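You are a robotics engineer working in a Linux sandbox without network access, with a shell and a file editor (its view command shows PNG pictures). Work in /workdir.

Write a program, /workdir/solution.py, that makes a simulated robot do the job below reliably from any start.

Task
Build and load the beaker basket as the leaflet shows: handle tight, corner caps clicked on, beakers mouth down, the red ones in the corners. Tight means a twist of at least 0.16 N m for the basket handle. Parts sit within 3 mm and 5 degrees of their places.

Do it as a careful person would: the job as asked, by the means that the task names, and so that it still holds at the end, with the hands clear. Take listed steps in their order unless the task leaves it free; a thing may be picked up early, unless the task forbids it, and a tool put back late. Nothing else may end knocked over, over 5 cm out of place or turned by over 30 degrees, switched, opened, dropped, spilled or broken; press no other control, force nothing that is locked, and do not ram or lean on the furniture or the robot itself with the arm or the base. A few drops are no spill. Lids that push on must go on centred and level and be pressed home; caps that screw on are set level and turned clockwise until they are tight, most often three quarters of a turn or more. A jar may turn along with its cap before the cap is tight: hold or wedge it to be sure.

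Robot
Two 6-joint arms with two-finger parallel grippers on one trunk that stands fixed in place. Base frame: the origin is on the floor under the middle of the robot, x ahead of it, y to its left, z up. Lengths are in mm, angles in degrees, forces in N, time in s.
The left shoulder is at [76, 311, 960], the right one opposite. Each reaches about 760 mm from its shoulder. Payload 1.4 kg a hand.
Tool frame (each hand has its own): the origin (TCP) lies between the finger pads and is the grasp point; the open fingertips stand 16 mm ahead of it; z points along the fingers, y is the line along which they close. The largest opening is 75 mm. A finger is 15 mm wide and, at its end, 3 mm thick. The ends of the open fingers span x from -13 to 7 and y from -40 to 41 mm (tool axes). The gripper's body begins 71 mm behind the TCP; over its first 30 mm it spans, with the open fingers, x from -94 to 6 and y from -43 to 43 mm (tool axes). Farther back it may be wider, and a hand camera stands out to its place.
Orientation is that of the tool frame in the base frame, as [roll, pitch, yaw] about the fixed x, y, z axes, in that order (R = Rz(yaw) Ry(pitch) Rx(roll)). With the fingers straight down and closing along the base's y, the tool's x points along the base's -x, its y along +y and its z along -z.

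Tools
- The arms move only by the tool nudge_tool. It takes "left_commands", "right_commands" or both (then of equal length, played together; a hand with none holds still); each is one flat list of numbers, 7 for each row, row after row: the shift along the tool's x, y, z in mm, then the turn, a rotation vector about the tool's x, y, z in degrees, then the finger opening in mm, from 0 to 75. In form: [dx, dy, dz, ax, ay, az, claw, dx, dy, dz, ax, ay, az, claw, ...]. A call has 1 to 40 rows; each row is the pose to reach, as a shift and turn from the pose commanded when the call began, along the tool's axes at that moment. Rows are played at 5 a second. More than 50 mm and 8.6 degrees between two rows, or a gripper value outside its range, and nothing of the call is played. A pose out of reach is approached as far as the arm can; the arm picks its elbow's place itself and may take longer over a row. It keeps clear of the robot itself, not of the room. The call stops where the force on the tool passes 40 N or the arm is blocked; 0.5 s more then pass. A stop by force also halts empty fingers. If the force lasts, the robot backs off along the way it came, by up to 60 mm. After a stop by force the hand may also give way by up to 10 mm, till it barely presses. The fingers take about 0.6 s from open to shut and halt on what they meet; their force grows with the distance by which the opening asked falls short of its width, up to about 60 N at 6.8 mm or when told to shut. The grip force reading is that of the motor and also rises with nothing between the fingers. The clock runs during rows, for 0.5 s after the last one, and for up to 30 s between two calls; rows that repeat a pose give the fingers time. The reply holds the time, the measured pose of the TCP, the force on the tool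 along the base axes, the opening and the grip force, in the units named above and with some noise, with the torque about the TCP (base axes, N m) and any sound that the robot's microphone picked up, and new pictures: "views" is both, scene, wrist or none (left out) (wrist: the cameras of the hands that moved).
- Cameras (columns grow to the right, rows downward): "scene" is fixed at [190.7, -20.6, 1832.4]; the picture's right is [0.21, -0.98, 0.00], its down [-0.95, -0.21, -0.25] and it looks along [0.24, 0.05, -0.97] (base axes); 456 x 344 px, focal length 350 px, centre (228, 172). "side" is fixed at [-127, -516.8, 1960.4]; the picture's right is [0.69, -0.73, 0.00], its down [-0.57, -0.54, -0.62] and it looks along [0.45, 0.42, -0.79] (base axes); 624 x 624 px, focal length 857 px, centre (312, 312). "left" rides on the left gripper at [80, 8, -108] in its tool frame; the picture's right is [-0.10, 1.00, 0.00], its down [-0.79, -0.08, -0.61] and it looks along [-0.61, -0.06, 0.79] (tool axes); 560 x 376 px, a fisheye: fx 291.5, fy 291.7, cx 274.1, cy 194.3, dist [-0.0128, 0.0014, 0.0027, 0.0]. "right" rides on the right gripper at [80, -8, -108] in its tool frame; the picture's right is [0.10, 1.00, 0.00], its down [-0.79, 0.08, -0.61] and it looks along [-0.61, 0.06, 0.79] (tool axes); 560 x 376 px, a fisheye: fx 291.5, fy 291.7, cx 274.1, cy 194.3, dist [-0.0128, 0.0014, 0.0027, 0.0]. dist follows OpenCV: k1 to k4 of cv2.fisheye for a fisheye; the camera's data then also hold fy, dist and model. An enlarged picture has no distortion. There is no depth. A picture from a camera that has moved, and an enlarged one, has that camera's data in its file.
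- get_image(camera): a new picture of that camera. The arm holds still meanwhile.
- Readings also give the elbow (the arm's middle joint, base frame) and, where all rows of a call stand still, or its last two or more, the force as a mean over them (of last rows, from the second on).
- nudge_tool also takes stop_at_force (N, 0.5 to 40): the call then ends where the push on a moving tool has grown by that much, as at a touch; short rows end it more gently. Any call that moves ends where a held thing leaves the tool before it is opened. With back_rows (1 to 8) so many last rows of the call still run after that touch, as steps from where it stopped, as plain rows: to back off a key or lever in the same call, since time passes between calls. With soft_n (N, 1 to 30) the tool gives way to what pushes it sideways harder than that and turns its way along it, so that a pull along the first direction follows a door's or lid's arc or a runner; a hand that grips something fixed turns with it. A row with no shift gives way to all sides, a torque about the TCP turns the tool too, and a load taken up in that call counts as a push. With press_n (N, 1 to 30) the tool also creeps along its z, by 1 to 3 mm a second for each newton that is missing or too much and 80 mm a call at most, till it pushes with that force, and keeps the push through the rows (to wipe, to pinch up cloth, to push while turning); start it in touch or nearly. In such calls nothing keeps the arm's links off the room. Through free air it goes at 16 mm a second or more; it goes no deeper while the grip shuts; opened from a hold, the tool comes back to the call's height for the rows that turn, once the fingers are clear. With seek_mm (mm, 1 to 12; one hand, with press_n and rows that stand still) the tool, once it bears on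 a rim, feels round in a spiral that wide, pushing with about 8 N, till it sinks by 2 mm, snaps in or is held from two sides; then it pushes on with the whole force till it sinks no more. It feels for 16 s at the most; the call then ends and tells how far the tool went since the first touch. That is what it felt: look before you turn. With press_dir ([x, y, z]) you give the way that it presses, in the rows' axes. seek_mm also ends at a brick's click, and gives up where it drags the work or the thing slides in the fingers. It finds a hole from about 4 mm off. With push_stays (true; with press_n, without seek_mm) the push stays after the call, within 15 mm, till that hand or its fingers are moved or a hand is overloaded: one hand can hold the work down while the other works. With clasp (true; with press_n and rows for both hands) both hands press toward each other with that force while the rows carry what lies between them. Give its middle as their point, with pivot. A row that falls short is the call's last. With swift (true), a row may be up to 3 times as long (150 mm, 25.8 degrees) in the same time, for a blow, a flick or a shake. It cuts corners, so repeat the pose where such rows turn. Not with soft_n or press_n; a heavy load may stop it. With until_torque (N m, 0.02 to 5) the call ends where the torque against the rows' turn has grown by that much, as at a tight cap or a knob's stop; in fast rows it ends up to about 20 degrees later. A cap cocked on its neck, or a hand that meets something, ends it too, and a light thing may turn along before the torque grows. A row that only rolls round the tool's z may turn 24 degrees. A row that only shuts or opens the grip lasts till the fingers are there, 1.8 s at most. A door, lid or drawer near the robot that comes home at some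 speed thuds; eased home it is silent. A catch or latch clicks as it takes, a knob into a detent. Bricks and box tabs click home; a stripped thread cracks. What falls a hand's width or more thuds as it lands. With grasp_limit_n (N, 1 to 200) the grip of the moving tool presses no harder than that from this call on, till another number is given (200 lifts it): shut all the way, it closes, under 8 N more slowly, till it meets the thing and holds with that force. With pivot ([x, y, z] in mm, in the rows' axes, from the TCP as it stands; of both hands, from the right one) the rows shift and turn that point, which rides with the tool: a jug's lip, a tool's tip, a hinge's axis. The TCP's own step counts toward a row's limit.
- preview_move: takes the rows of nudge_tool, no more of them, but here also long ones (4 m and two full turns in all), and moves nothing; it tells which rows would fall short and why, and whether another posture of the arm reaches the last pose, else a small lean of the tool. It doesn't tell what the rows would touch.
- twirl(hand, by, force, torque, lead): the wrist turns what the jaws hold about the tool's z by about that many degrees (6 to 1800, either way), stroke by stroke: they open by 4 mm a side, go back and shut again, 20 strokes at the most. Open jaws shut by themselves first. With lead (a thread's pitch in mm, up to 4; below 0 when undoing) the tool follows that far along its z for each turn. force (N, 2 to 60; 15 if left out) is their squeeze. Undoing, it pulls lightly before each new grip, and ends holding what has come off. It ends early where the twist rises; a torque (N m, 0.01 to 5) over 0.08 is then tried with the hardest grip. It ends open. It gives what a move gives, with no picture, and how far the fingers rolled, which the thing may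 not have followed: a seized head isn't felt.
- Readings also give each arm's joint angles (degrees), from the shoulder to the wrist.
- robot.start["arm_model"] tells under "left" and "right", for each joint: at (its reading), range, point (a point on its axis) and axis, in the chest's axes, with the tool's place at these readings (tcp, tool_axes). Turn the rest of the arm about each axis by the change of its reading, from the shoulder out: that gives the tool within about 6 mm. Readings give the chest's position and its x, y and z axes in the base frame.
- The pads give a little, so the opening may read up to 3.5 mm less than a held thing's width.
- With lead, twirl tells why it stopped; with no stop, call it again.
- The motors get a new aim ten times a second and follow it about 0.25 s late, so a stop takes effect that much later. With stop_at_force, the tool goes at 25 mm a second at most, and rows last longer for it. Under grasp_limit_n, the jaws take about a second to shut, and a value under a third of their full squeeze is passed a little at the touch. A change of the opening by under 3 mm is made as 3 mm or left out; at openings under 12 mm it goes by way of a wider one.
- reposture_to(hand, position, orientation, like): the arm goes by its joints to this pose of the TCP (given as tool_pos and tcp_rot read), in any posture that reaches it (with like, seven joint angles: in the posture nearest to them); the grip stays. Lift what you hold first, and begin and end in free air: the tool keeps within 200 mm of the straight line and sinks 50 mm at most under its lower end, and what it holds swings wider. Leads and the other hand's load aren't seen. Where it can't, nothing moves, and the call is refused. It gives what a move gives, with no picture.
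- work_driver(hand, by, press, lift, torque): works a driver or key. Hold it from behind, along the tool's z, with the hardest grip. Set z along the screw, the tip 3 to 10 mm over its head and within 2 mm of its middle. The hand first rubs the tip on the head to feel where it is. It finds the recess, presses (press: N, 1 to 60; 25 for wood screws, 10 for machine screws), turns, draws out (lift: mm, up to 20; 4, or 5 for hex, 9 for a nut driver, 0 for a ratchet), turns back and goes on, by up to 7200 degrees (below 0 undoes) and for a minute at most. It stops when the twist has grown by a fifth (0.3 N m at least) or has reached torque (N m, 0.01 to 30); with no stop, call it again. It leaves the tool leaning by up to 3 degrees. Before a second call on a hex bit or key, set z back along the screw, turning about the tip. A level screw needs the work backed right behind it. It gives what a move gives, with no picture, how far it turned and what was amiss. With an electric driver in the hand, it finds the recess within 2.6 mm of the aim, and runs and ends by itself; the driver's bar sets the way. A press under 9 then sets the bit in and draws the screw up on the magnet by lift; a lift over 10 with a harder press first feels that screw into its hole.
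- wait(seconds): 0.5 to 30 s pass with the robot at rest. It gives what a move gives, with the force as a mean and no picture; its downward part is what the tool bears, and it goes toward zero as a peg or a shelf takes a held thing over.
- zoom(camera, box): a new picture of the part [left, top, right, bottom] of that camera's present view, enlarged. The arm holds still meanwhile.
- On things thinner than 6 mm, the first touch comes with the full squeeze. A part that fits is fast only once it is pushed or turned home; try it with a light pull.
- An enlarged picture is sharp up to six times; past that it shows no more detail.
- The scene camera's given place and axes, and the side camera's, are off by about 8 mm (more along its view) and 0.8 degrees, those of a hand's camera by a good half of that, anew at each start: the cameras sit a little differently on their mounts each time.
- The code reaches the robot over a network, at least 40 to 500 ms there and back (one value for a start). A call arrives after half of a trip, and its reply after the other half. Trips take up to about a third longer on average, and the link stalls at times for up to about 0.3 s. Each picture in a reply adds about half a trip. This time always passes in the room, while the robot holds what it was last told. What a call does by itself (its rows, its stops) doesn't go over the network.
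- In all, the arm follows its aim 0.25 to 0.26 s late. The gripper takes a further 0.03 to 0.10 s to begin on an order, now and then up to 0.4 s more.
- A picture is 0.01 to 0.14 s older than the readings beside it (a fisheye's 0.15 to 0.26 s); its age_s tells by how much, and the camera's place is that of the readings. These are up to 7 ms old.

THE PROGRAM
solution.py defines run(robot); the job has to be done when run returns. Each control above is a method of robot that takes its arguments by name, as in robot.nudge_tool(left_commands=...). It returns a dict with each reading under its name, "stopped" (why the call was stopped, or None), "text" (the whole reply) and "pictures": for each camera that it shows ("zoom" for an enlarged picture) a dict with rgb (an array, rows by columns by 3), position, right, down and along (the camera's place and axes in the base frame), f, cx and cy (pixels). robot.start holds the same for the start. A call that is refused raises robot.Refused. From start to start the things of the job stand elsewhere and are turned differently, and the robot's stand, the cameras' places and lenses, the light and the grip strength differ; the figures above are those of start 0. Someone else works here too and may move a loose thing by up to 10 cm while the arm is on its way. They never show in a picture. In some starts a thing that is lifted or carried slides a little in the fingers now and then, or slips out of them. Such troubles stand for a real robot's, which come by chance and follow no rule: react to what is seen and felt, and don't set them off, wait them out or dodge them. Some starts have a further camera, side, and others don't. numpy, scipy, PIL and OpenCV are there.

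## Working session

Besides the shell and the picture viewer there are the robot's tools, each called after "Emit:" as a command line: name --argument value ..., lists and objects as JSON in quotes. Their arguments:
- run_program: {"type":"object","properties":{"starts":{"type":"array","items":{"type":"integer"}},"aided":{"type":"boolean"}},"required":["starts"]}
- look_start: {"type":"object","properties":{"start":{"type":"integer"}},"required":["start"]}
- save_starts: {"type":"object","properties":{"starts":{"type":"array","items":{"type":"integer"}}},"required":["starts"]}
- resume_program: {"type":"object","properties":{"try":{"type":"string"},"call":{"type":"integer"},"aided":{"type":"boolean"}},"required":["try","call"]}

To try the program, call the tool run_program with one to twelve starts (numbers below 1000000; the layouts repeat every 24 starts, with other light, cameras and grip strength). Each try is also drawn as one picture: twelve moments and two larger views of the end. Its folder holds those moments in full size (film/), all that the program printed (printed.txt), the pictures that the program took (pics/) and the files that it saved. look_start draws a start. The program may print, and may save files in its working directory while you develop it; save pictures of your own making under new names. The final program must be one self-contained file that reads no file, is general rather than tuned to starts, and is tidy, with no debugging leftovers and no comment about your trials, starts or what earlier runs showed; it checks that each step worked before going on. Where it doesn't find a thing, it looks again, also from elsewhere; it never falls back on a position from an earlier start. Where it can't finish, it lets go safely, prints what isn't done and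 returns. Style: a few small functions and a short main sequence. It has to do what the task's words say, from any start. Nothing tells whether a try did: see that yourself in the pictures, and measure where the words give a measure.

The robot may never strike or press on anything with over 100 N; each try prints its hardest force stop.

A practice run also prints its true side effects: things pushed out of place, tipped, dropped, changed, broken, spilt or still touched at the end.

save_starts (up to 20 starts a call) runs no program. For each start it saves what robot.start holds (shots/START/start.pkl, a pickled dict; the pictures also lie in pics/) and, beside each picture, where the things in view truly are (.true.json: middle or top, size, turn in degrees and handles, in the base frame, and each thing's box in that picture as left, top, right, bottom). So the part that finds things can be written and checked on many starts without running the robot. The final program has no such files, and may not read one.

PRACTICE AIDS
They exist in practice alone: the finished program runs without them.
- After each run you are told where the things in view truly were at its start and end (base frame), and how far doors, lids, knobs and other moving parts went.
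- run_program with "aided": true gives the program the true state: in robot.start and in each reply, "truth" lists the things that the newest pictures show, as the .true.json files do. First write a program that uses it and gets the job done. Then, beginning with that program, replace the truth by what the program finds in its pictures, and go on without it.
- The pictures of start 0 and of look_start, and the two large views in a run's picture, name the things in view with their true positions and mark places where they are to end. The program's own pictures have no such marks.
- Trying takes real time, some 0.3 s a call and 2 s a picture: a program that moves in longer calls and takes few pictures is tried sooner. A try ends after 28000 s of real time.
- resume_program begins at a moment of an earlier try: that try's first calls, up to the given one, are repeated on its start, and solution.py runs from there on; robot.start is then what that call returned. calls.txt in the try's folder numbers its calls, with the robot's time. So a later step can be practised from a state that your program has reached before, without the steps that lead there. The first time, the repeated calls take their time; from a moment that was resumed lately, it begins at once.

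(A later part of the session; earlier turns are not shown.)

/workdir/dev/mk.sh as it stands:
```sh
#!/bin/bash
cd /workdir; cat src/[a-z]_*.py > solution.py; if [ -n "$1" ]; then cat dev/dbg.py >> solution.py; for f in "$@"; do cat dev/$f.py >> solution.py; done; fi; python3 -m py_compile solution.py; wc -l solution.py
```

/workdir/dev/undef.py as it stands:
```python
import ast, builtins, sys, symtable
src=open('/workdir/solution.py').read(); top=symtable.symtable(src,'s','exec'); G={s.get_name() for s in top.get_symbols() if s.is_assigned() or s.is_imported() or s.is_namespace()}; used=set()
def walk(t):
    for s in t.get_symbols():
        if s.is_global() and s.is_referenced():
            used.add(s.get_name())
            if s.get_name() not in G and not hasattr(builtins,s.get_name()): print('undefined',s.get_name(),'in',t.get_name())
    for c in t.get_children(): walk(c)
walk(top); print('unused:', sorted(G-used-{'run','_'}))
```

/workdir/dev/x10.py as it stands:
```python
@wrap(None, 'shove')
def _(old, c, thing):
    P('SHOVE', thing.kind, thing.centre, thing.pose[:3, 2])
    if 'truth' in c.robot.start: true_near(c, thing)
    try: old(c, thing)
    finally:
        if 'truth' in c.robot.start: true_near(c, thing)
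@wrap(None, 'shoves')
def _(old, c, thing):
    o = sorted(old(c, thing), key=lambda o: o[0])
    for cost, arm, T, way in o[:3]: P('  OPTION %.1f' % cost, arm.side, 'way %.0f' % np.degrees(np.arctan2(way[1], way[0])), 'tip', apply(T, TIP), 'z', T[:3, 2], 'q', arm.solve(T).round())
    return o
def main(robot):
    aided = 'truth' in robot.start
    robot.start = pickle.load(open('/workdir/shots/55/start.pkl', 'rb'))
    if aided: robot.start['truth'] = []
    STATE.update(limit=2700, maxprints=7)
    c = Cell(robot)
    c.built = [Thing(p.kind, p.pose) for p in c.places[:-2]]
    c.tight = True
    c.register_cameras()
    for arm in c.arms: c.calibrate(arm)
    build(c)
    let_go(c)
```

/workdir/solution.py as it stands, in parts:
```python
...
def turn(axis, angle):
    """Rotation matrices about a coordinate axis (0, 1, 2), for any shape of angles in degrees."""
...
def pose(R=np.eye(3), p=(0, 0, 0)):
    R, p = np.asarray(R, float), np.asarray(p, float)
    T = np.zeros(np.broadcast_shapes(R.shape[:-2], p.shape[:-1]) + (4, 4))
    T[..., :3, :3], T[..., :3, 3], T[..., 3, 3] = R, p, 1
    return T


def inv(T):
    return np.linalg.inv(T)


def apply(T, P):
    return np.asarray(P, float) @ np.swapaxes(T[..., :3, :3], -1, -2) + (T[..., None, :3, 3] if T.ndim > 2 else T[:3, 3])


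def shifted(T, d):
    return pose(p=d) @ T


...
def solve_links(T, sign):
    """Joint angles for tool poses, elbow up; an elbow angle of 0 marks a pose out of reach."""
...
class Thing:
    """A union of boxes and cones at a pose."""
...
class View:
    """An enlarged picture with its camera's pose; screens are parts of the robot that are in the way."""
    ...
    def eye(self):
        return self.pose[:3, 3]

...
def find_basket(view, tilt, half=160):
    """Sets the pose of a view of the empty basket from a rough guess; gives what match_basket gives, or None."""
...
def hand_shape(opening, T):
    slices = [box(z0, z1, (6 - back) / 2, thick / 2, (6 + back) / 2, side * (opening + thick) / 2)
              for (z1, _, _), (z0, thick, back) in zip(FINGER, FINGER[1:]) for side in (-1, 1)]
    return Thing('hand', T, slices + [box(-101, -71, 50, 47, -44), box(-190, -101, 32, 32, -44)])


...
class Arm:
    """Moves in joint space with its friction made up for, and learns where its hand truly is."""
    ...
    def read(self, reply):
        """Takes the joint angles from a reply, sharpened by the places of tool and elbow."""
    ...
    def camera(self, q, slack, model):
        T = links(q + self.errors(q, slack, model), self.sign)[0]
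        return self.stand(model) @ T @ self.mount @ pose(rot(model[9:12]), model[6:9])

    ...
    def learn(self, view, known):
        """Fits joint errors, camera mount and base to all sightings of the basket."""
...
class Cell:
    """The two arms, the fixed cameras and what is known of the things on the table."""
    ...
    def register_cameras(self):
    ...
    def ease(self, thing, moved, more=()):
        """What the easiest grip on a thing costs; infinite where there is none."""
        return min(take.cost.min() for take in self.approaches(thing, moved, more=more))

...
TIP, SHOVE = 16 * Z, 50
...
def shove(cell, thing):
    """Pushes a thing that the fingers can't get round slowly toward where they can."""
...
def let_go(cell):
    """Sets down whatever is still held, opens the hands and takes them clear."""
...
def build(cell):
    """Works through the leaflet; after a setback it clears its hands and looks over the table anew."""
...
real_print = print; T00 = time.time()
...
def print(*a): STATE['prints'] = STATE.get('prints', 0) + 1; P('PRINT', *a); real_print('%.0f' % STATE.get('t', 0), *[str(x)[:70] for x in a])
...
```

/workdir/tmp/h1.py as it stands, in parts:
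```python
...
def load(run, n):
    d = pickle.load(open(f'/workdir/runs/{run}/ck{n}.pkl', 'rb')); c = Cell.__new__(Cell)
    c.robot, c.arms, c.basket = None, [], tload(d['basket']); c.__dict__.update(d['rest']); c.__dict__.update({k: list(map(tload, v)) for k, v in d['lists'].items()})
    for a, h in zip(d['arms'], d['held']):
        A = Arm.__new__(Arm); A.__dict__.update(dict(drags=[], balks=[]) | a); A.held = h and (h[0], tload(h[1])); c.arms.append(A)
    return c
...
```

```bash
cd /workdir; cat src/d_views.py; cat runs/034_start55/out.txt | head -30; ls runs/034_start55/pics | head -30
```

```text
# ---------------------------------------------------------------- pictures and edges

HUES = {'red': (.9, -.02), 'yellow': (.16, -1), 'green': (-.62, -.38), 'teal': (-.52, .04), 'blue': (-.48, .54)}
NEUTRAL = (.05, -.08)


def blur(image, sigma):
    return cv2.GaussianBlur(image, (0, 0), sigma)


def sample(image, uv):
    flat = np.ascontiguousarray(uv, 'f4').reshape(-1, 2)
    rows = np.resize(flat, (len(flat) // 1024 + 1, 1024, 2))
    values = cv2.remap(image, rows, None, cv2.INTER_LINEAR, borderMode=cv2.BORDER_REPLICATE)
    return values.ravel()[:len(flat)].reshape(uv.shape[:-1])


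class View:
    """An enlarged picture with its camera's pose; screens are parts of the robot that are in the way."""

    def __init__(self, picture):
        u, _, vt = np.linalg.svd(np.array([picture['right'], picture['down'], picture['along']]).T)
        self.told = self.pose = pose(u @ vt, picture['position'])
        self.f, self.middle = picture['f'], np.array([picture['cx'], picture['cy']]) - .5
        self.rgb, self.size = picture['rgb'], np.array(picture['rgb'].shape[1::-1])
        self.grey = np.log(blur(self.rgb.astype('f4'), .8) + 12).mean(2)
        self.screens, self.masks = [], {}

    @property
    def eye(self):
        return self.pose[:3, 3]

    @property
    def near(self):
        return self.eye[2] < 280

    @property
    def detail(self):
        """About how many pixels a millimetre on the table takes."""
        return self.f / max(1.2 * self.eye[2], 140)

    def scale(self, P):
        return self.f / np.maximum((P - self.eye) @ self.pose[:3, 2], 1)

    def px(self, P):
        return (P - self.eye) @ self.pose[:3, :2] * self.scale(P)[..., None] + self.middle

    def frames(self, P):
        uv = self.px(P)
        return ((uv > 3) & (uv < self.size - 4)).all(-1) & (self.scale(P) < self.f / 30)

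    def shows(self, P, things=()):
        seen = self.frames(P)
        for thing in [*self.screens, *things]:
            seen[seen] = ~thing.hides(P[seen], self.eye)
        return seen

    def cover(self, things, margin=0):
        """The pixels that these things take up."""
        image = np.zeros(self.grey.shape, 'u1')
        for thing in things:
            for hull in thing.hulls:
                uv = np.clip(self.px(apply(thing.pose, hull)), -9999, 9999)
                cv2.fillConvexPoly(image, cv2.convexHull(uv.round().astype('i4')), 1)
        return cv2.dilate(image, np.ones((2 * margin + 1,) * 2)) > 0

    def mask(self, kind):
        """How much each pixel looks like a part of this colour, from 0 to 1."""
        if kind not in self.masks and kind == 'black':
            span = int(80 * self.detail)
            self.masks[kind] = np.clip(.1 + cv2.blur(self.grey, (span, span)) - self.grey, 0, 1)
        elif kind not in self.masks:
            log = np.log(blur(self.rgb.astype('f4'), .8) + 12)
            tint = log[..., ::2] - log[..., 1:2]
            some = tint[::5, ::5]
            u, v = (tint - np.median(np.vstack([some[norm(some - NEUTRAL) < .35], NEUTRAL]), 0)).transpose(2, 0, 1)
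            a, b = np.array(HUES[kind]) / np.dot(HUES[kind], HUES[kind])
            along, across = a * u + b * v, np.abs(a * v - b * u)
            self.masks[kind] = np.clip(1.35 * along - 3 * np.maximum(across - .15, 0) - .15, 0, 1).astype('f4')
        return self.masks[kind]


def find_edges(view, image, P, normal, signed, reach, contrast):
    """Looks along picture normals for the nearest rise: (points, ways across, distances in mm, weights)."""
    scale = view.scale(P)
    step, t = np.maximum(reach * scale / 8, 1)[:, None], np.arange(-10., 11)
    uv = view.px(P)[:, None] + (step * t)[..., None] * normal[:, None]
    beside = normal[:, None, ::-1] * (1, -1)
    profile = sample(image, np.array([uv - beside, uv, uv + beside])).mean(0)
    rise = (profile[:, 2:] - profile[:, :-2]) / 2
    rise = np.where(np.reshape(signed, (-1, 1)), rise, np.abs(rise))
    a, b, c, t = rise[:, :-2], rise[:, 1:-1], rise[:, 2:], t[2:-2]
    near = (step * t / np.maximum(reach * scale, 2)[:, None]) ** 2
    weight = np.clip(b / contrast, 0, 1) * ((b >= a) & (b > c) & (near < 1.1))
    at = np.arange(len(P)), (weight * np.exp(-near)).argmax(1)
    found = t[at[1]] + np.clip(.5 * (a - c)[at] / np.minimum((a - 2 * b + c)[at], -1e-9), -.5, .5)
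    way = normal @ view.pose[:3, :2].T
    ray = P - view.eye
    way -= np.outer((way * ray).sum(1) * scale / view.f, view.pose[:3, 2])
    return np.c_[P, way, found * step[:, 0] / scale, weight[at], np.maximum(.25, .6 / scale)]


def fit(T, centre, edges_at, reaches, spread):
    """Moves pose T onto the edges that edges_at(T, reach) finds, held back by the spread of its first guess.

    Gives the pose, its information matrix, and how well each edge point agrees.
    """
    first, prior = T, np.diag(1 / np.square(np.asarray(spread, float))) if np.ndim(spread) == 1 else spread
    for reach in reaches:
        found = edges_at(T, reach)
        P, way, miss, weight, noise = found[:, :3], found[:, 3:6], *found[:, 6:9].T
        J = np.c_[way, np.radians(np.cross(P - centre, way))]
        moved, x = offset(T, first, centre), np.zeros(6)
        for share in (.6, .35, .2, .15):
            W = weight / (1 + ((miss - J @ x) / np.maximum(share * reach, 1.5 * noise)) ** 2) ** 2 / (4 * noise) ** 2
            known = J.T @ (J * W[:, None])
            x = np.linalg.solve(known + prior, J.T @ (W * miss) - prior @ moved)
        T = nudged(T, x, centre)
    return T, known, np.minimum(2 * weight, 1) * np.exp(-((miss - J @ x) / (2.5 * noise)) ** 2)


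# ---------------------------------------------------------------- the basket in a picture

def basket_edges():
    """Rows of point, way along the edge, way to its brighter side, and whether that side is sure."""
    def rows(P, along, bright, sure):
        return np.c_[P, np.broadcast_to(along, P.shape), np.broadcast_to(bright, P.shape), np.full(len(P), sure)]

    def line(x, z, bright, sure):
        return rows(np.linspace((x, -82, z), (x, 82, z), 30), Y, bright, sure)

    def circle(centre, r, count):
        return rows(centre + r * ring(count), np.cross(Z, ring(count)), -ring(count), 0)

    holes = np.array([(i, j, 0) for i in np.arange(-6.5, 7) for j in np.arange(-6.5, 7) if np.hypot(i, j) > 1.7])
    quarter = np.vstack([rows(holes * PITCH + (3.4, 0, FLOOR), Y, X, 1), line(WALL, RIM, X, 0), line(WALL + 4, RIM, -X, 0),
                         line(WALL, FLOOR, -X, 1), line(WALL + 4, 2, X, 1), circle((POST, POST, RIM), 9.3, 20),
                         circle((POST, POST, PEG), 3.7, 10), circle((0, 0, BOSS), 14, 5)])
    return np.vstack([np.c_[(quarter[:, :9].reshape(-1, 3) @ turn(2, a).T).reshape(-1, 9), quarter[:, 9]]
                      for a in (0, 90, 180, 270)])


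BASKET_EDGES = basket_edges()


def basket_finder(view, basket, things):
    """A function that looks for the basket's edges in the view, for the basket at a pose near its known one."""
    P, along, bright = [apply(basket.pose, BASKET_EDGES[:, :3] + way) for way in (0, BASKET_EDGES[:, 3:6], BASKET_EDGES[:, 6:9])]
    signed = (BASKET_EDGES[:, 9] > 0) | (((P - view.eye) * (bright - P)).sum(1) > 0)
    normal = unit(view.px(along) - view.px(P))[:, ::-1] * (1, -1)
    normal *= np.sign(((view.px(bright) - view.px(P)) * normal).sum(1))[:, None]
    seen = view.shows(P, [basket, *things])

    def edges_at(T, reach):
        return find_edges(view, view.grey, apply(T, BASKET_EDGES[seen, :3]), normal[seen], signed[seen], reach, .08)
    return edges_at


def match_basket(view, reaches, spread, basket=Thing('basket'), things=()):
    """Corrects the view's pose by the basket's edges; gives the information gained and the edges' agreement."""
    T, known, agree = fit(basket.pose, np.zeros(3), basket_finder(view, basket, things), reaches, spread)
    view.pose = basket.pose @ inv(T) @ view.pose
    return known, agree if len(agree) >= 30 else np.zeros(1)


def locate_basket(views, T, things):
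    """The basket's pose on the table from a guess within a few millimetres, and how well its edges agree."""
    finders = [basket_finder(view, Thing('basket', T), things) for view in views]
    T, _, agree = fit(T, T[:3, 3], lambda *at: np.vstack([finder(*at) for finder in finders]), (3, 2, 1.5), [9, 9, .01, .01, .01, 6])
    return T, agree.sum() / (len(agree) + 20)


def basket_guesses(views, T, reach):
    """The likeliest poses of a basket that has been pushed from pose T by up to reach."""
    edges = np.vstack([BASKET_EDGES[(np.abs(BASKET_EDGES[:, :2]).max(1) < WALL - 1)][::11],
                       BASKET_EDGES[(np.abs(BASKET_EDGES[:, :2]).max(1) > WALL - 1)][::5]])
    grid = np.mgrid[-reach:reach + 1:3, -reach:reach + 1:3, 0:1].reshape(3, -1).T
    poses, scores = T @ pose(turn(2, np.arange(-24, 25, 2))[:, None], grid), []
    for some in poses:
        sides = [apply(some, edges[:, :3] + way * edges[:, 6:9]) for way in (1.7, -1.7)]
        rise = np.array([sample(view.grey, view.px(sides[0])) - sample(view.grey, view.px(sides[1])) for view in views])
        scores.append(np.where(edges[:, 9] > 0, rise, np.abs(rise)).clip(-.25, .25).sum((0, 2)))
    return poses.reshape(-1, 4, 4)[np.argsort(-np.ravel(scores))[:25]]


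def hole_lattice(view, half):
    """The floor's holes: their places on the floor plane as the view has it, and their rows and columns."""
    grid = np.stack([*np.mgrid[-half:half, -half:half], np.full((2 * half, 2 * half), FLOOR)], -1)
    flat = sample(view.grey, view.px(grid))
    dark = blur(flat, 5) - blur(flat, 2.2)
    spots = grid[(dark == cv2.dilate(dark, np.ones((7, 7)))) & (dark > .03)].astype(float)
    spots = spots[view.shows(spots)][:, :2]
    if len(spots) < 30:
        return spots[:0], spots[:0]
    arms = spots[cKDTree(spots).query(spots, 5)[1][:, 1:]] - spots[:, None]
    order = np.argsort((np.degrees(np.arctan2(arms[..., 1], arms[..., 0])) + 45) % 360, 1)
    a, b, c, d = np.take_along_axis(arms, order[..., None], 1).transpose(1, 0, 2)
    even = (norm(a + c) < 2.5) & (norm(b + d) < 2.5) & (np.abs(np.log(norm(np.array([a, b])) / PITCH)) < .35).all(0)
    seeds = np.flatnonzero(even & (np.abs((unit(a) * unit(b)).sum(1)) < .35))
    crowd = (norm(spots[seeds, None] - spots[seeds]) < 40).sum(1)
    best = spots[:0], spots[:0]
    for i in seeds[np.argsort(-crowd)[:24:3]]:
        H = inv(np.r_[np.c_[(a - c)[i] / 2, (b - d)[i] / 2, spots[i]], [Z]])
        for radius in (1, 2, 3, 4, 6, 9, 13):
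            cells = cv2.perspectiveTransform(spots[None], H)[0]
            on = (np.abs(cells - cells.round()).max(1) < .2) & (np.abs(cells.round()).max(1) <= radius)
            H = cv2.findHomography(spots[on], cells[on].round())[0] if on.sum() > 6 else None
            if H is None:
                break
        on[on] = (norm(cells[on, None] - cells[on]) < 1.6).sum(1) > 3
        if H is not None and on.sum() > len(best[0]):
            best = spots[on], cells[on].round()
    return best


def find_basket(view, tilt, half=160):
    """Sets the pose of a view of the empty basket from a rough guess; gives what match_basket gives, or None."""
    spots, cells = hole_lattice(view, half)
    if len(spots) < 25:
        return None
    rays = unit(np.c_[spots, np.full(len(spots), FLOOR)] - view.eye)
    across = np.vstack([unit(np.cross(rays, Y)), unit(np.cross(rays, np.cross(rays, Y)))])
    holes = np.tile(np.c_[cells * PITCH, np.full(len(cells), FLOOR - 1)], (2, 1))

    def holes_at(T, reach):
        P = apply(T, holes)
        return np.c_[P, across, ((view.eye - P) * across).sum(1), np.ones(len(P)), np.full(len(P), .25)]

    guess = pose(p=np.r_[(spots - cells * PITCH).mean(0), 0])
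    spread = [50, 50, 50, tilt, tilt, 20]
    lattice = inv(fit(guess, np.r_[spots.mean(0), 0], holes_at, (60, 20, 8, 5), spread)[0]) @ view.pose
    counts = [{k: (np.abs(column - k) < 7).mean() for k in np.arange(-6.5, 7)} for column in cells.T]
    rows, columns = [[k for k in count if count[k] > max(count.values()) - .15] for count in counts]
    trials = []
    for i in rows:
        for j in columns:
            view.pose = shifted(lattice, (-i * PITCH, -j * PITCH, 0))
            agree = match_basket(view, (3, 2), spread)[1]
            trials.append(((agree - .35).sum(), view.pose))
    view.pose = max(trials, key=lambda trial: trial[0])[1]
    known, agree = match_basket(view, (3, 2, 1.5, 1), spread)
    return (known, agree) if agree.mean() > .5 and len(agree) > 200 else None


1706.6 Traceback (most recent call last):
  File "solution.py", line 1804, in run
    try: main(robot)
         ~~~~^^^^^^^
  File "solution.py", line 1903, in main
    c.register_cameras()
    ~~~~~~~~~~~~~~~~~~^^
  File "solution.py", line 1134, in register_cameras
    raise Trouble('the basket was not found')
<run_path>.Trouble: the basket was not found

1706.6 cpu 7.104419513 MB 126 wall 4079.5135865211487
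1045_zoom.json
1045_zoom.png
1048_zoom.json
1048_zoom.png
1049_zoom.json
1049_zoom.png
1050_zoom.json
1050_zoom.png
1051_zoom.json
1051_zoom.png
1052_zoom.json
1052_zoom.png
1053_zoom.json
1053_zoom.png
1054_zoom.json
1054_zoom.png
1055_zoom.json
1055_zoom.png
1057_zoom.json
1057_zoom.png
1058_zoom.json
1058_zoom.png
1059_zoom.json
1059_zoom.png
1060_zoom.json
1060_zoom.png
1061_zoom.json
1061_zoom.png
1062_zoom.json
1062_zoom.png
```

```bash
cd /workdir; uptime; ls runs/032_start55/pics | head -60 | tr '\n' ' '; head -50 runs/032_start55/calls.txt | tr '\n' ';'; cat runs/032_start55/pics/$(ls runs/032_start55/pics | grep json | sed -n 8p); cat dev/lib.py; for d in runs/032_*; do stat -c '%n %y' $d/calls.txt; done
```

```text
 19:24:09 up 1 day,  8:45,  0 users,  load average: 0.00, 0.02, 0.00
000_left.json 000_left.png 000_right.json 000_right.png 000_scene.json 000_scene.png 000_side.json 000_side.png 003_zoom.json 003_zoom.png 004_zoom.json 004_zoom.png 005_zoom.json 005_zoom.png 006_zoom.json 006_zoom.png 009_zoom.json 009_zoom.png 012_zoom.json 012_zoom.png 014_zoom.json 014_zoom.png 017_zoom.json 017_zoom.png 020_zoom.json 020_zoom.png 022_zoom.json 022_zoom.png 025_zoom.json 025_zoom.png 027_zoom.json 027_zoom.png 033_zoom.json 033_zoom.png 036_zoom.json 036_zoom.png 038_zoom.json 038_zoom.png 041_zoom.json 041_zoom.png 044_zoom.json 044_zoom.png 046_zoom.json 046_zoom.png 049_zoom.json 049_zoom.png 051_zoom.json 051_zoom.png 054_zoom.json 054_zoom.png 055_zoom.json 055_zoom.png 058_zoom.json 058_zoom.png 062_zoom.json 062_zoom.png 064_zoom.json 064_zoom.png 065_zoom.json 065_zoom.png 1 1.0 s reposture_to;2 2.5 s reposture_to;3 2.7 s zoom;4 3.2 s zoom;5 3.4 s zoom;6 4.2 s zoom;7 10.6 s nudge_tool;8 10.8 s zoom;9 16.4 s nudge_tool;10 16.5 s zoom;11 20.5 s nudge_tool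;12 20.6 s zoom;13 25.6 s nudge_tool;14 25.8 s zoom;15 31.6 s nudge_tool;16 31.7 s zoom;17 36.2 s nudge_tool;18 36.4 s zoom;19 39.9 s nudge_tool;20 40.1 s zoom;21 44.9 s nudge_tool;22 45.1 s zoom;23 53.0 s nudge_tool;24 58.9 s nudge_tool;25 59.0 s zoom;26 65.3 s nudge_tool;27 65.5 s zoom;28 69.5 s nudge_tool;29 69.6 s zoom;30 74.4 s nudge_tool;31 74.6 s zoom;32 80.0 s nudge_tool;33 80.1 s zoom;34 84.0 s nudge_tool;35 84.2 s zoom;36 88.5 s nudge_tool;37 88.7 s zoom;38 92.1 s nudge_tool;39 92.2 s zoom;40 99.7 s nudge_tool;41 99.8 s zoom;42 100.0 s zoom;43 105.0 s nudge_tool;44 105.2 s zoom;45 110.2 s nudge_tool;46 114.1 s nudge_tool;47 114.2 s zoom;48 118.2 s nudge_tool;49 118.3 s zoom;50 118.6 s zoom;{"position": [311.7, 706.7, 1356.3], "right": [-0.9693, -0.246, 0.0], "down": [-0.1552, 0.6115, -0.7759], "along": [0.1909, -0.752, -0.6309], "f": 1867.0, "cx": 367.9, "cy": 238.7, "age_s": 0.105}import glob, pickle, time, sys, os, json
for _f in sorted(glob.glob('/workdir/src/[a-z]_*.py')): exec(compile(open(_f).read(), _f, 'exec'))
np.set_printoptions(precision=2, suppress=True, linewidth=220)
def draw(v, P, col=(0, 0, 255), im=None, k=2, r=9):
    im = cv2.resize(v.rgb[..., ::-1], None, fx=k, fy=k, interpolation=cv2.INTER_CUBIC) if im is None else im
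    for u in (v.px(P) + .5) * k - .5:
        if np.abs(u).max() < 5000: cv2.circle(im, tuple(np.round(u * 8).astype(int)), r, col, -1, cv2.LINE_AA, 3)
    return im
def sheet(ims, cols, w, out='/workdir/tmp/a.png', names=None):
    T = []
    for i, im in enumerate(ims):
        s = w / max(im.shape[:2]); t = cv2.resize(im, None, fx=s, fy=s, interpolation=cv2.INTER_AREA)
        if names: cv2.putText(t, str(names[i]), (3, 14), 0, .5, (0, 255, 255), 1)
        T.append(t)
    rows = []
    for i in range(0, len(T), cols):
        h = max(t.shape[0] for t in T[i:i + cols]); r = np.zeros((h, w * cols, 3), 'u1')
        for j, t in enumerate(T[i:i + cols]): r[:t.shape[0], j * w:j * w + t.shape[1]] = t[:, :w]
        rows.append(r)
    cv2.imwrite(out, np.vstack(rows))
def load_views(run, ids=None):
    out = []
    with open(f'/workdir/runs/{run}/views.pkl', 'rb') as f:
        while True:
            try: d = pickle.load(f)
            except EOFError: return out
            if ids is not None and len(out) not in ids:
                out.append(None)
                if len(out) > max(ids): return out
                continue
            v = View(dict(rgb=cv2.imdecode(d['png'], 1), f=d['f'], cx=d['middle'][0] + .5, cy=d['middle'][1] + .5, position=d['told'][:3, 3], right=d['told'][:3, 0], down=d['told'][:3, 1], along=d['told'][:3, 2]))
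            v.pose, v.tag, v.t, v.blur = d['pose'], d['tag'], d['t'], d.get('blur', .8); v.screens = [Thing(*s) for s in d['screens']]; out.append(v)
def show(v, things, k=1):
    im = cv2.resize(v.rgb[..., ::-1], None, fx=k, fy=k, interpolation=cv2.INTER_CUBIC)
    for t in things:
        P, _ = outline(t, v)
        if len(P): draw(v, P[v.shows(P, [o for o in things if o is not t])], (255, 0, 255), im, k, 5)
    return im
def truth_of(start):
    out = {}
    for f in glob.glob(f'/workdir/shots/{start % 24}/pics/*.true.json'):
        for t in json.load(open(f))['things']: out[tuple(t['centre'])] = t
    return list(out.values())
def basket_of(start):
    c = min((t['centre'] for t in truth_of(start) if t['name'] == 'divider'), key=lambda c: c[1])
    return np.array([round((c[0] - 60) / 50) * 50 - 5, round((c[1] + 220) / 50) * 50 + 40, 742.])
def fake_arms(start):
    st = pickle.load(open('/workdir/shots/0/start.pkl', 'rb')); Arm.reset = lambda s, q: None; out = []
    for side in ('right', 'left'):
        A = Arm(type('R', (), dict(start=st)), side); A.base = pose(p=A.foot - basket_of(start)); out.append(A)
    return out
KNOBS = [74, 133, 3, 68, 80, -5, 0, 90, -130, -74, 67, 39, -8, 18, -54, -160, 155, -89, 180, -4, 128, -78, 18, 39]
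def true_things(start, flip=0):
    B = basket_of(start); out = []; n = 0
    for t in sorted(truth_of(start), key=lambda t: -t['centre'][1]):
        c = np.array(t['centre']) - B
        if t['name'] == 'divider': kind = 'yellow' if n < 2 else 'teal'; n += 1; R = turn(2, t['yaw']) @ turn(0, -t['tilt'] if t['tilt'] < 90 else 0)
        elif 'beaker' in t['name']: kind, R = 'red', np.eye(3)
        elif 'cap' in t['name']: kind, R = 'green', np.eye(3)
        else: kind, R = 'black', turn(2, KNOBS[start % 24] + 180 * flip) @ turn(1, 88 if t['tilt'] > 85 else 82)
        th = Thing(kind); th.pose = pose(R, c - R @ th.centre); out.append(th)
    extra = json.load(open('/workdir/dev/caps.json')).get(str(start % 24))
    return out + ([Thing('green', pose(p=extra + [0]))] if extra else [])
runs/032_start51/calls.txt 1970-01-01 00:00:00.000000000 +0000
runs/032_start52/calls.txt 1970-01-01 00:00:00.000000000 +0000
runs/032_start53/calls.txt 1970-01-01 00:00:00.000000000 +0000
runs/032_start54/calls.txt 1970-01-01 00:00:00.000000000 +0000
runs/032_start55/calls.txt 1970-01-01 00:00:00.000000000 +0000
runs/032_start57/calls.txt 1970-01-01 00:00:00.000000000 +0000
runs/032_start59/calls.txt 1970-01-01 00:00:00.000000000 +0000
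runs/032_start61/calls.txt 1970-01-01 00:00:00.000000000 +0000
runs/032_start64/calls.txt 1970-01-01 00:00:00.000000000 +0000
runs/032_start66/calls.txt 1970-01-01 00:00:00.000000000 +0000
runs/032_start69/calls.txt 1970-01-01 00:00:00.000000000 +0000
runs/032_start71/calls.txt 1970-01-01 00:00:00.000000000 +0000
```

```bash
cd /workdir && python3 - <<'EOF'
s = open('dev/x10.py').read()
i = s.index('def main(robot):')
s = s[:i] + '''def old_picture(n):
    import json
    f = '/workdir/runs/032_start55/pics/%03d_zoom' % n
    return json.load(open(f + '.json')) | dict(rgb=np.ascontiguousarray(cv2.imread(f + '.png')[..., ::-1]))
def relearn(c):
    global zoom
    plain, queue = zoom, [3, 4, 5, 6]
    zoom = lambda *a: View(old_picture(queue.pop(0)))
    c.register_cameras(); zoom = plain
    for arm, ns in zip(c.arms, ([9, 12, 14, 17, 20, 22, 25, 27], [33, 36, 38, 41, 44, 46, 49, 51])):
        now = arm.q
        for n in ns:
            view = View(old_picture(n)); arm.q = solve_links(shifted(view.told @ inv(arm.mount), -arm.foot), arm.sign); arm.fix = np.eye(4)
            view.pose, view.screens = arm.camera(arm.q, arm.slack, arm.model), [hand_shape(75, arm.tool)]
            found = find_basket(view, 6)
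            if found: arm.learn(view, found[0])
        arm.q, arm.fix = now, np.eye(4)
    c.built = [Thing(p.kind, p.pose) for p in c.places[:-2]]
    c.tight = True
def main(robot):
    aided = 'truth' in robot.start
    robot.start = pickle.load(open('/workdir/shots/55/start.pkl', 'rb'))
    if aided: robot.start['truth'] = []
    STATE.update(limit=2050, maxprints=4)
    c = Cell(robot)
    relearn(c)
    build(c)
    let_go(c)
'''
open('dev/x10.py', 'w').write(s)
EOF
dev/mk.sh x10; cd tmp; timeout 100 python3 - <<'EOF'
exec(open('/workdir/solution.py').read())
Arm.reset = lambda s, q: None
robot = type('R', (), dict(start=pickle.load(open('/workdir/shots/55/start.pkl', 'rb'))))
c = Cell(robot); relearn(c)
real_print(c.cameras.keys(), [(len(a.sightings), a.model) for a in c.arms]); real_print(open('out.txt').read())
EOF
```

```text
1922 solution.py
dict_keys(['scene', 'side']) [(8, array([ -0.32,  -0.34,  -0.19,   0.46,  -2.38,   1.61,   2.72,  -0.52,   1.41,  -0.49,   0.11,   0.04,   1.72,   0.38, -10.42,  -0.52,  -0.83,  -0.15,   0.2 ,   0.05])), (8, array([ -0.3 ,  -0.34,  -0.13,  -2.  ,  -0.56,  -1.1 ,   1.92,   7.02,  -5.3 ,   0.26,  -0.21,  -0.2 , -11.64,   7.44,  -9.63,   0.36,  -0.62,   0.15,   0.2 ,   0.05]))]
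   0.0 learn right 1 [-4.92  9.2  -8.31  2.05  0.42 -1.28]
   0.0 learn right 2 [-3.9   1.99  5.26  0.8   0.36  0.11]
   0.0 learn right 3 [-0.78 -0.62 -2.39 -0.11 -0.04 -0.1 ]
   0.0 learn right 4 [ 0.02 -0.22 -0.4  -0.04 -0.08  0.05]
   0.0 learn right 5 [-0.47  2.37 -0.18  0.21 -0.21  0.23]
   0.0 learn right 6 [-0.2  -0.36 -0.72 -0.06  0.29 -0.09]
   0.0 learn right 7 [-0.5   0.2  -0.15 -0.08 -0.1   0.12]
   0.0 learn right 8 [-0.52  1.06 -1.13  0.01 -0.07  0.16]
   0.0 learn left 1 [-3.45  4.49  0.98 -1.46 -2.24 -0.8 ]
   0.0 learn left 2 [-5.47  2.14  2.99  0.39 -0.64  0.24]
   0.0 learn left 3 [-1.34 -2.12 -1.28 -0.14 -0.06  0.02]
   0.0 learn left 4 [ 0.69 -0.05 -0.67  0.17 -0.09 -0.12]
   0.0 learn left 5 [-2.38  0.78 -0.63 -0.08  0.01 -0.25]
   0.0 learn left 6 [-1.96 -0.59 -0.87 -0.06  0.08 -0.01]
   0.0 learn left 7 [-0.22  0.66 -0.34 -0.25 -0.33  0.06]
   0.0 learn left 8 [-0.97 -0.17 -0.06 -0.09 -0.13 -0.06]
```

Emit:
resume_program --try "032_start55" --call 985 --aided true

```text
start 55: the program ran to its end; ended at 1931 s after 120 calls; force stops 0; side effects: none; picture: runs/035_start55/film.png
truly, at the start (base frame, mm): divider middle [545.0, -82.0, 766.0], turned -3.0 degrees; divider middle [560.0, -148.0, 772.0], turned 0.0 degrees; divider middle [560.0, -172.0, 772.0], turned 2.0 degrees; divider middle [560.0, -220.0, 772.0], turned 0.0 degrees; juice beaker middle [386.0, 215.0, 778.0], turned 69.0 degrees; juice beaker middle [359.0, 314.0, 778.0], turned 113.0 degrees; juice beaker middle [472.0, 216.0, 778.0], turned 81.0 degrees; juice beaker middle [439.0, 321.0, 778.0], turned 87.0 degrees; juice beaker middle [550.0, 197.0, 778.0], turned 66.0 degrees; juice beaker middle [525.0, 297.0, 778.0], turned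 65.0 degrees; juice beaker middle [643.0, 217.0, 778.0], turned 94.0 degrees; juice beaker middle [645.0, 306.0, 778.0], turned 73.0 degrees; basket handle middle [636.0, -27.0, 757.0], turned -90.0 degrees; corner cap middle [423.0, -211.0, 751.0], turned -63.0 degrees; corner cap middle [437.0, -167.0, 751.0], turned 168.0 degrees; corner cap middle [319.0, 191.0, 751.0], turned -69.0 degrees
truly, at the end (base frame, mm): divider middle [485.0, 8.0, 774.0], turned -2.0 degrees; divider middle [487.0, 71.0, 774.0], turned -2.0 degrees; divider middle [455.0, 40.0, 774.0], turned 88.0 degrees; divider middle [517.0, 39.0, 774.0], turned 88.0 degrees; juice beaker middle [423.0, -21.0, 784.0], turned 49.0 degrees; juice beaker middle [488.0, 101.0, 784.0], turned 53.0 degrees; juice beaker middle [547.0, -25.0, 784.0], turned -95.0 degrees; juice beaker middle [484.0, -24.0, 784.0], turned 27.0 degrees; juice beaker middle [549.0, 37.0, 784.0], turned 44.0 degrees; juice beaker middle [549.0, 101.0, 784.0], turned 16.0 degrees; juice beaker middle [422.0, 41.0, 784.0], turned -162.0 degrees; juice beaker middle [426.0, 103.0, 784.0], turned 23.0 degrees; basket handle middle [486.0, 39.0, 805.0], turned -101.0 degrees; corner cap middle [384.0, -58.0, 802.0], turned -64.0 degrees; corner cap middle [584.0, -64.0, 802.0], turned 167.0 degrees; corner cap middle [389.0, 142.0, 802.0], turned -18.0 degrees
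```

```bash
cd /workdir; d=$(ls -d runs/*_start55 | tail -1); echo $d; grep -v "learn\|stops so far" $d/out.txt | cut -c1-230 | head -120
```

```text
runs/035_start55
1706.6   BASKET [-8.33 -0.5  -1.59] share 0.39 0.59 26
1731.6   refit blue [0, 1, 2, 3, 4, 5] 0.02 204 at [-70.24   1.22  42.  ] moved [ 0.06 -0.    0.    0.    0.    0.  ]
1731.6 seek False [6, 7, 8, 9, 10, 11] [('red', 150, 266, 37)]
1731.6 seek True  [('red', 150, 266, 37), ('blu', 129, 97, 22)]
1731.6 CHECKPOINT 16 15
1731.6 PLAN blue [-167.53  154.63   24.41] RELAY left from [128.64  96.74  21.57] tilt -130 cost 34.7 at [ 0.  0. 12.] open 48.0 q [  3.  58.  88.  -0.  65. 111.] [  45.   27.  148.   -3.  124. -107.]
1756.8   refit blue [12, 13, 14] 0.75 132 at [127.08 101.47  21.22] moved [-1.6   4.72 -0.35  0.19 -0.8   0.43]
1760.0   line [120.36 124.24  49.14] err [ 1.36  0.23  2.3   0.02 -0.29  0.11]
1761.7   align 2 calls [ -2.47  -0.98 -23.64] -> [-1.27  0.38 -2.32 -0.07  0.29 -0.07]
1763.5   line [120.99 123.55  24.71] err [ 1.97 -0.46  1.89 -0.06 -0.66  0.  ]
1765.2   align 1 calls [-2.    0.46 -1.86] -> [-1.08  0.39 -1.05  0.04  0.32 -0.01]
1766.4   grip (0, 18) 46.6 14.6
1768.7   line [114.21 135.85  81.84] err [-1.85  0.24 -4.35  0.15  0.57  0.11]
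1789.8   refit blue [15, 16, 17] 0.75 191 at [-135.5   174.     78.59] moved [ 2.3   0.83 -1.22 -0.01  0.03  0.  ]
1789.8   refit blue [15, 16, 17] 0.70 191 at [-135.5   173.99   77.3 ] moved [ 2.27  0.83 -2.53 -0.12  0.68  0.2 ]
1794.1   line [-170.45  156.07   30.01] err [-2.95  1.47 -2.35  0.22  0.84 -0.3 ]
1796.0   line [-165.43  153.6    24.77] err [ 2.09 -1.03  1.38  0.04 -0.38  0.03]
1797.2   grip (57.9,) 57.4 0.1
1799.7   line [-154.3   156.02   72.52] err [ 2.42 -3.09  2.1  -0.61 -0.65 -0.11]
1799.7   refit blue [18, 19, 20] 0.71 209 at [-136.24  174.09   20.46] moved [-1.89  2.52 -1.08 -0.69 -0.57  0.41]
1799.7   TRUE juice beaker [-137.  176.   21.] yaw -59.0 tilt 87
1799.7 CHECKPOINT 46 15
1799.7 PLAN blue [-70.3    1.22   6.  ]  left from [-136.24  174.09   20.46] tilt 70 cost 7.4 at [ 0.  0. 58.] open 60.0 q [ 3. 56. 81. 67. 77. 31.] [ 28.  35. 142. -64.  69.  -6.]
1815.0   refit blue [21, 22, 23] 0.83 213 at [-137.17  177.11   21.17] moved [-0.95  3.    0.73  1.07 -2.02 -0.22]
1818.3   line [-119.17  187.75   44.11] err [-1.02 -0.39 -0.2  -0.15  0.32 -0.24]
1818.3   align 1 calls [ -5.63   3.71 -22.34] -> [ 1.01  0.39  0.2   0.15 -0.32  0.24]
1820.2   line [-119.03  188.19   19.12] err [-0.87  0.05 -1.2   0.05  0.2  -0.12]
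1820.2   align 0 calls [ 0.87 -0.05  1.2 ] -> [ 0.87 -0.05  1.2  -0.05 -0.2   0.12]
1822.8   grip (0, 18) 36.7 15.9
1825.1   line [-168.99  159.15   81.15] err [-0.46 -0.34 -3.42  0.    0.2   0.01]
1837.3   BASKET [-8.54 -0.91 -1.74] share 0.64 0.65 26
1837.3   refit blue [24, 25, 26] 0.63 183 at [-70.44   7.28 103.34] moved [ 0.04  1.61 -0.35 -0.06 -0.03 -0.  ]
1837.3   refit blue [24, 25, 26] 0.64 182 at [-70.47   7.49 103.34] moved [ 0.02  1.83 -0.37 -0.51 -0.12 -0.11]
1841.0   line [-72.35   1.72  65.11] err [-1.86  0.77 -2.87  0.22  0.48 -0.17]
1842.6   align 2 calls [ 0.37 -6.54  0.65] -> [ 0.79 -0.27  0.38 -0.09 -0.14  0.11]
1842.6   BASKET [-8.54 -0.91 -1.74] share 0.64 0.65 26
1842.6   refit blue [27, 28, 29] 0.70 178 at [-71.15   1.69 104.08] moved [-0.12  0.48 -0.09 -0.01  0.03 -0.  ]
1842.6   refit blue [27, 28, 29] 0.71 176 at [-71.15   1.73 104.08] moved [-0.12  0.53 -0.1  -0.22  0.27 -0.02]
1847.4   line [-70.57   0.66  10.69] err [-0.06 -0.31 -0.31  0.22  0.12  0.2 ]
1850.8   align 2 calls [ 1.13 -0.28 -2.19] -> [-0.21 -0.51  0.18 -0.2   0.26 -0.32]
1850.8   BASKET [-8.54 -0.91 -1.74] share 0.62 0.62 26
1850.8   refit blue [30, 31, 32] 0.61 83 at [-69.25   1.17  45.02] moved [-0.45  0.53 -0.15  0.01  0.03  0.  ]
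1850.8   refit blue [30, 31, 32] 0.67 83 at [-70.07   2.06  44.56] moved [-1.29  1.42 -0.56  1.1   1.18  0.05]
1854.5   push [-0. -0. -2.] [-69.12   1.34   9.02] -> [-70.05   1.98   6.91] F 
1855.8   grip (48.2,) 47.9 0.0
1858.0   line [-67.58  -4.13 113.22] err [ 1.04 -2.07  3.35 -0.36 -0.5  -0.38]
1858.0   BASKET [-8.54 -0.91 -1.74] share 0.64 0.64 26
1858.0   refit blue [33, 34, 35] 0.79 111 at [-71.44   2.31  41.82] moved [-1.46  0.59 -0.19 -0.23 -0.24 -0.02]
1858.0   SITS blue [-0.93  1.35 -0.18] tilt 0.2
1858.0   TRUE juice beaker [-73.   1.  42.] yaw -162.0 tilt 180
1858.0 CHECKPOINT 80 16
1858.0 PLAN red [-68.64  62.94   6.  ]  left from [150.01 265.68  37.46] tilt 35 cost 5.0 at [ 0.  0. 58.] open 60.0 q [-0. 58. 62. 27. 90.  1.] [ 24.  25. 119.   6.  75. -21.]
1867.6   refit red [36, 37, 38] 0.90 212 at [149.82 265.51  36.32] moved [-0.18 -0.17 -1.14 -0.11 -0.38 -0.22]
1871.1   line [149.85 264.9   83.14] err [ 0.03 -0.61  0.82  0.07 -0.07 -0.09]
1871.1   align 1 calls [ -4.59   1.25 -31.86] -> [-0.03  0.61 -0.82 -0.07  0.07  0.09]
1873.0   line [150.28 265.1   57.87] err [ 0.46 -0.41 -0.46  0.1  -0.03 -0.09]
1873.0   align 0 calls [-0.46  0.41  0.45] -> [-0.46  0.41  0.45 -0.1   0.03  0.09]
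1875.7   grip (0, 18) 37.3 14.6
1877.9   line [145.12 264.67  52.33] err [-4.91 -0.44 -9.89 -0.03  1.21  0.  ]
1885.8   BASKET [-8.54 -0.91 -1.74] share 0.64 0.65 26
1885.8   refit red [39, 40, 41] 0.88 185 at [-69.88  65.7  106.89] moved [ 1.08  1.02  0.2  -0.05 -0.12 -0.  ]
1885.8   refit red [39, 40, 41] 0.91 184 at [-69.92  65.97 107.03] moved [ 1.03  1.3   0.35 -0.15 -0.58  0.07]
1894.3   align 4 calls [ 1.23 -2.89 -2.89] -> [-1.57  0.22  0.89  0.28  0.17  0.08]
1894.3   BASKET [-8.54 -0.91 -1.74] share 0.63 0.64 26
1894.3   refit red [42, 43, 44] 0.88 188 at [-67.02  63.26 102.7 ] moved [ 0.09  0.38  0.02 -0.04 -0.06  0.  ]
1894.3   refit red [42, 43, 44] 0.89 189 at [-67.13  63.36 102.77] moved [-0.02  0.48  0.09 -0.12 -0.46  0.09]
1898.7   line [-69.13  63.75  10.33] err [-0.49  0.81 -0.66  0.17  0.12  0.11]
1902.0   align 2 calls [ 1.67 -1.35 -1.83] -> [-0.34 -0.62  0.75 -0.1   0.14 -0.  ]
1902.0   BASKET [-8.54 -0.91 -1.74] share 0.62 0.62 26
1902.0   refit red [45, 46, 47] 0.71 96 at [-67.25  62.38  43.32] moved [-0.01  0.15  0.11 -0.05 -0.06  0.  ]
1902.0   refit red [45, 46, 47] 0.72 97 at [-67.42  62.6   43.46] moved [-0.18  0.37  0.24 -0.23 -0.71  0.03]
1905.9   push [-0. -0. -2.] [-67.17  62.41   7.32] -> [-67.89  62.42   5.96] F 
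1907.2   grip (48.8,) 49.1 0.0
1909.5   line [-67.8   60.13 108.77] err [ 0.66 -0.24  0.37 -0.12 -0.12  0.05]
1909.5   BASKET [-8.54 -0.91 -1.74] share 0.64 0.65 26
1909.5   refit red [48, 49, 50] 0.73 133 at [-67.93  62.89  42.05] moved [-0.07  0.55  0.05 -0.1  -0.2   0.07]
1909.5   SITS red [ 0.71 -0.05  0.05] tilt 0.2
1909.5   TRUE juice beaker [-69.  63.  42.] yaw 23.0 tilt 180
1917.1   BASKET [-8.54 -0.91 -1.74] share 0.55 0.56 26
1924.4   refit red [51, 52, 53] 0.64 114 at [ 52.75 -66.49  41.96] moved [ 1.2  -1.73 -0.05  0.05  0.06 -0.02]
1924.4   SITS red [ 1.2  -1.73 -0.04] tilt 0.1
1924.4   refit blue [51, 52, 53] 0.64 88 at [54.04 -2.69 42.56] moved [ 0.61  0.1   0.56 -0.01  0.03 -0.02]
1924.4   SITS blue [0.61 0.1  0.56] tilt 0.0
1924.4   refit red [51, 52, 53] 0.61 109 at [55.48 60.09 42.42] moved [ 0.17  0.91  0.42 -0.05  0.04  0.04]
1924.4   SITS red [0.17 0.91 0.42] tilt 0.1
1924.4   refit blue [51, 52, 53] 0.67 106 at [-10.37 -65.4   41.96] moved [ 0.06 -2.51 -0.05  0.15  0.06  0.06]
1924.4   SITS blue [ 0.05 -2.51 -0.04] tilt 0.2
1924.4   refit blue [51, 52, 53] 0.61 113 at [-6.6  60.95 42.68] moved [ 0.07 -0.11  0.68 -0.    0.08  0.06]
1924.4   SITS blue [ 0.07 -0.11  0.68] tilt 0.1
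1924.4   refit red [51, 52, 53] 0.70 133 at [-71.64 -62.84  42.  ] moved [ 0.75 -1.83 -0.    0.24  0.   -0.06]
1924.4   SITS red [ 0.75 -1.83  0.  ] tilt 0.2
1924.4   refit blue [51, 52, 53] 0.60 115 at [-72.49  -0.21  42.05] moved [-1.05 -2.52  0.22  0.11  0.06 -0.03]
1924.4   SITS blue [-1.97 -1.18  0.05] tilt 0.3
1924.4   refit red [51, 52, 53] 0.51 126 at [-67.69  62.39  42.29] moved [ 0.23 -0.5   0.24 -0.02 -0.06  0.13]
1924.4   SITS red [ 0.94 -0.55  0.29] tilt 0.2
1930.7 cpu 42.637939651 MB 226 wall 651.1306004524231
```

```bash
cd /workdir && cat > tmp/dry.py <<'EOF'
__name__='x'; exec(open('/workdir/tmp/h1.py').read())
c = load('031_start49', 794)
def lying(x, y, yaw, kind='blue'):
    t = Thing(kind); R = turn(2, yaw) @ turn(1, {'blue':95,'black':88,'green':90}[kind]); T = pose(R, -R @ t.centre)
    return Thing(kind, shifted(T, (x, y, -apply(T, np.vstack(t.hulls))[:, 2].min())))
def send(s, commands, **o):
    commands = np.array(commands); s.q = s.sent = commands[-1]; s.width = s.claw
    print('  send', s.side, len(commands), 'rows, tip', apply(s.tool, TIP), 'claw', s.claw)
Arm.send = send
Cell.close_views = lambda *a: []
refit = lambda *a: (1, 100)
h = lying(135, 100, 288); c.loose = [h]
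print('ease', c.ease(h, h)); shove(c, h); let_go(c)
EOF
timeout 70 python3 tmp/dry.py; dev/mk.sh; python3 dev/undef.py; grep -n "open(\|pickle\|truth\|STATE" solution.py; cp solution.py tmp/solution_036.py; cp -r src src_036
```

```text
ease 12.895024295780903
  send left 2 rows, tip [-60.99 -67.42 103.67] claw 0
  send left 21 rows, tip [123.28 148.72  80.02] claw 0
  send left 10 rows, tip [123.22 148.26  18.7 ] claw 0
  send left 31 rows, tip [138.72  90.19  18.83] claw 0
  send left 10 rows, tip [139.69  90.05 100.94] claw 0
  send left 2 rows, tip [139.69  90.05 100.94] claw 12
  send left 6 rows, tip [140.44  89.95 109.71] claw 12
  send left 26 rows, tip [-239.31  450.39  223.4 ] claw 12
1749 solution.py
unused: []
```

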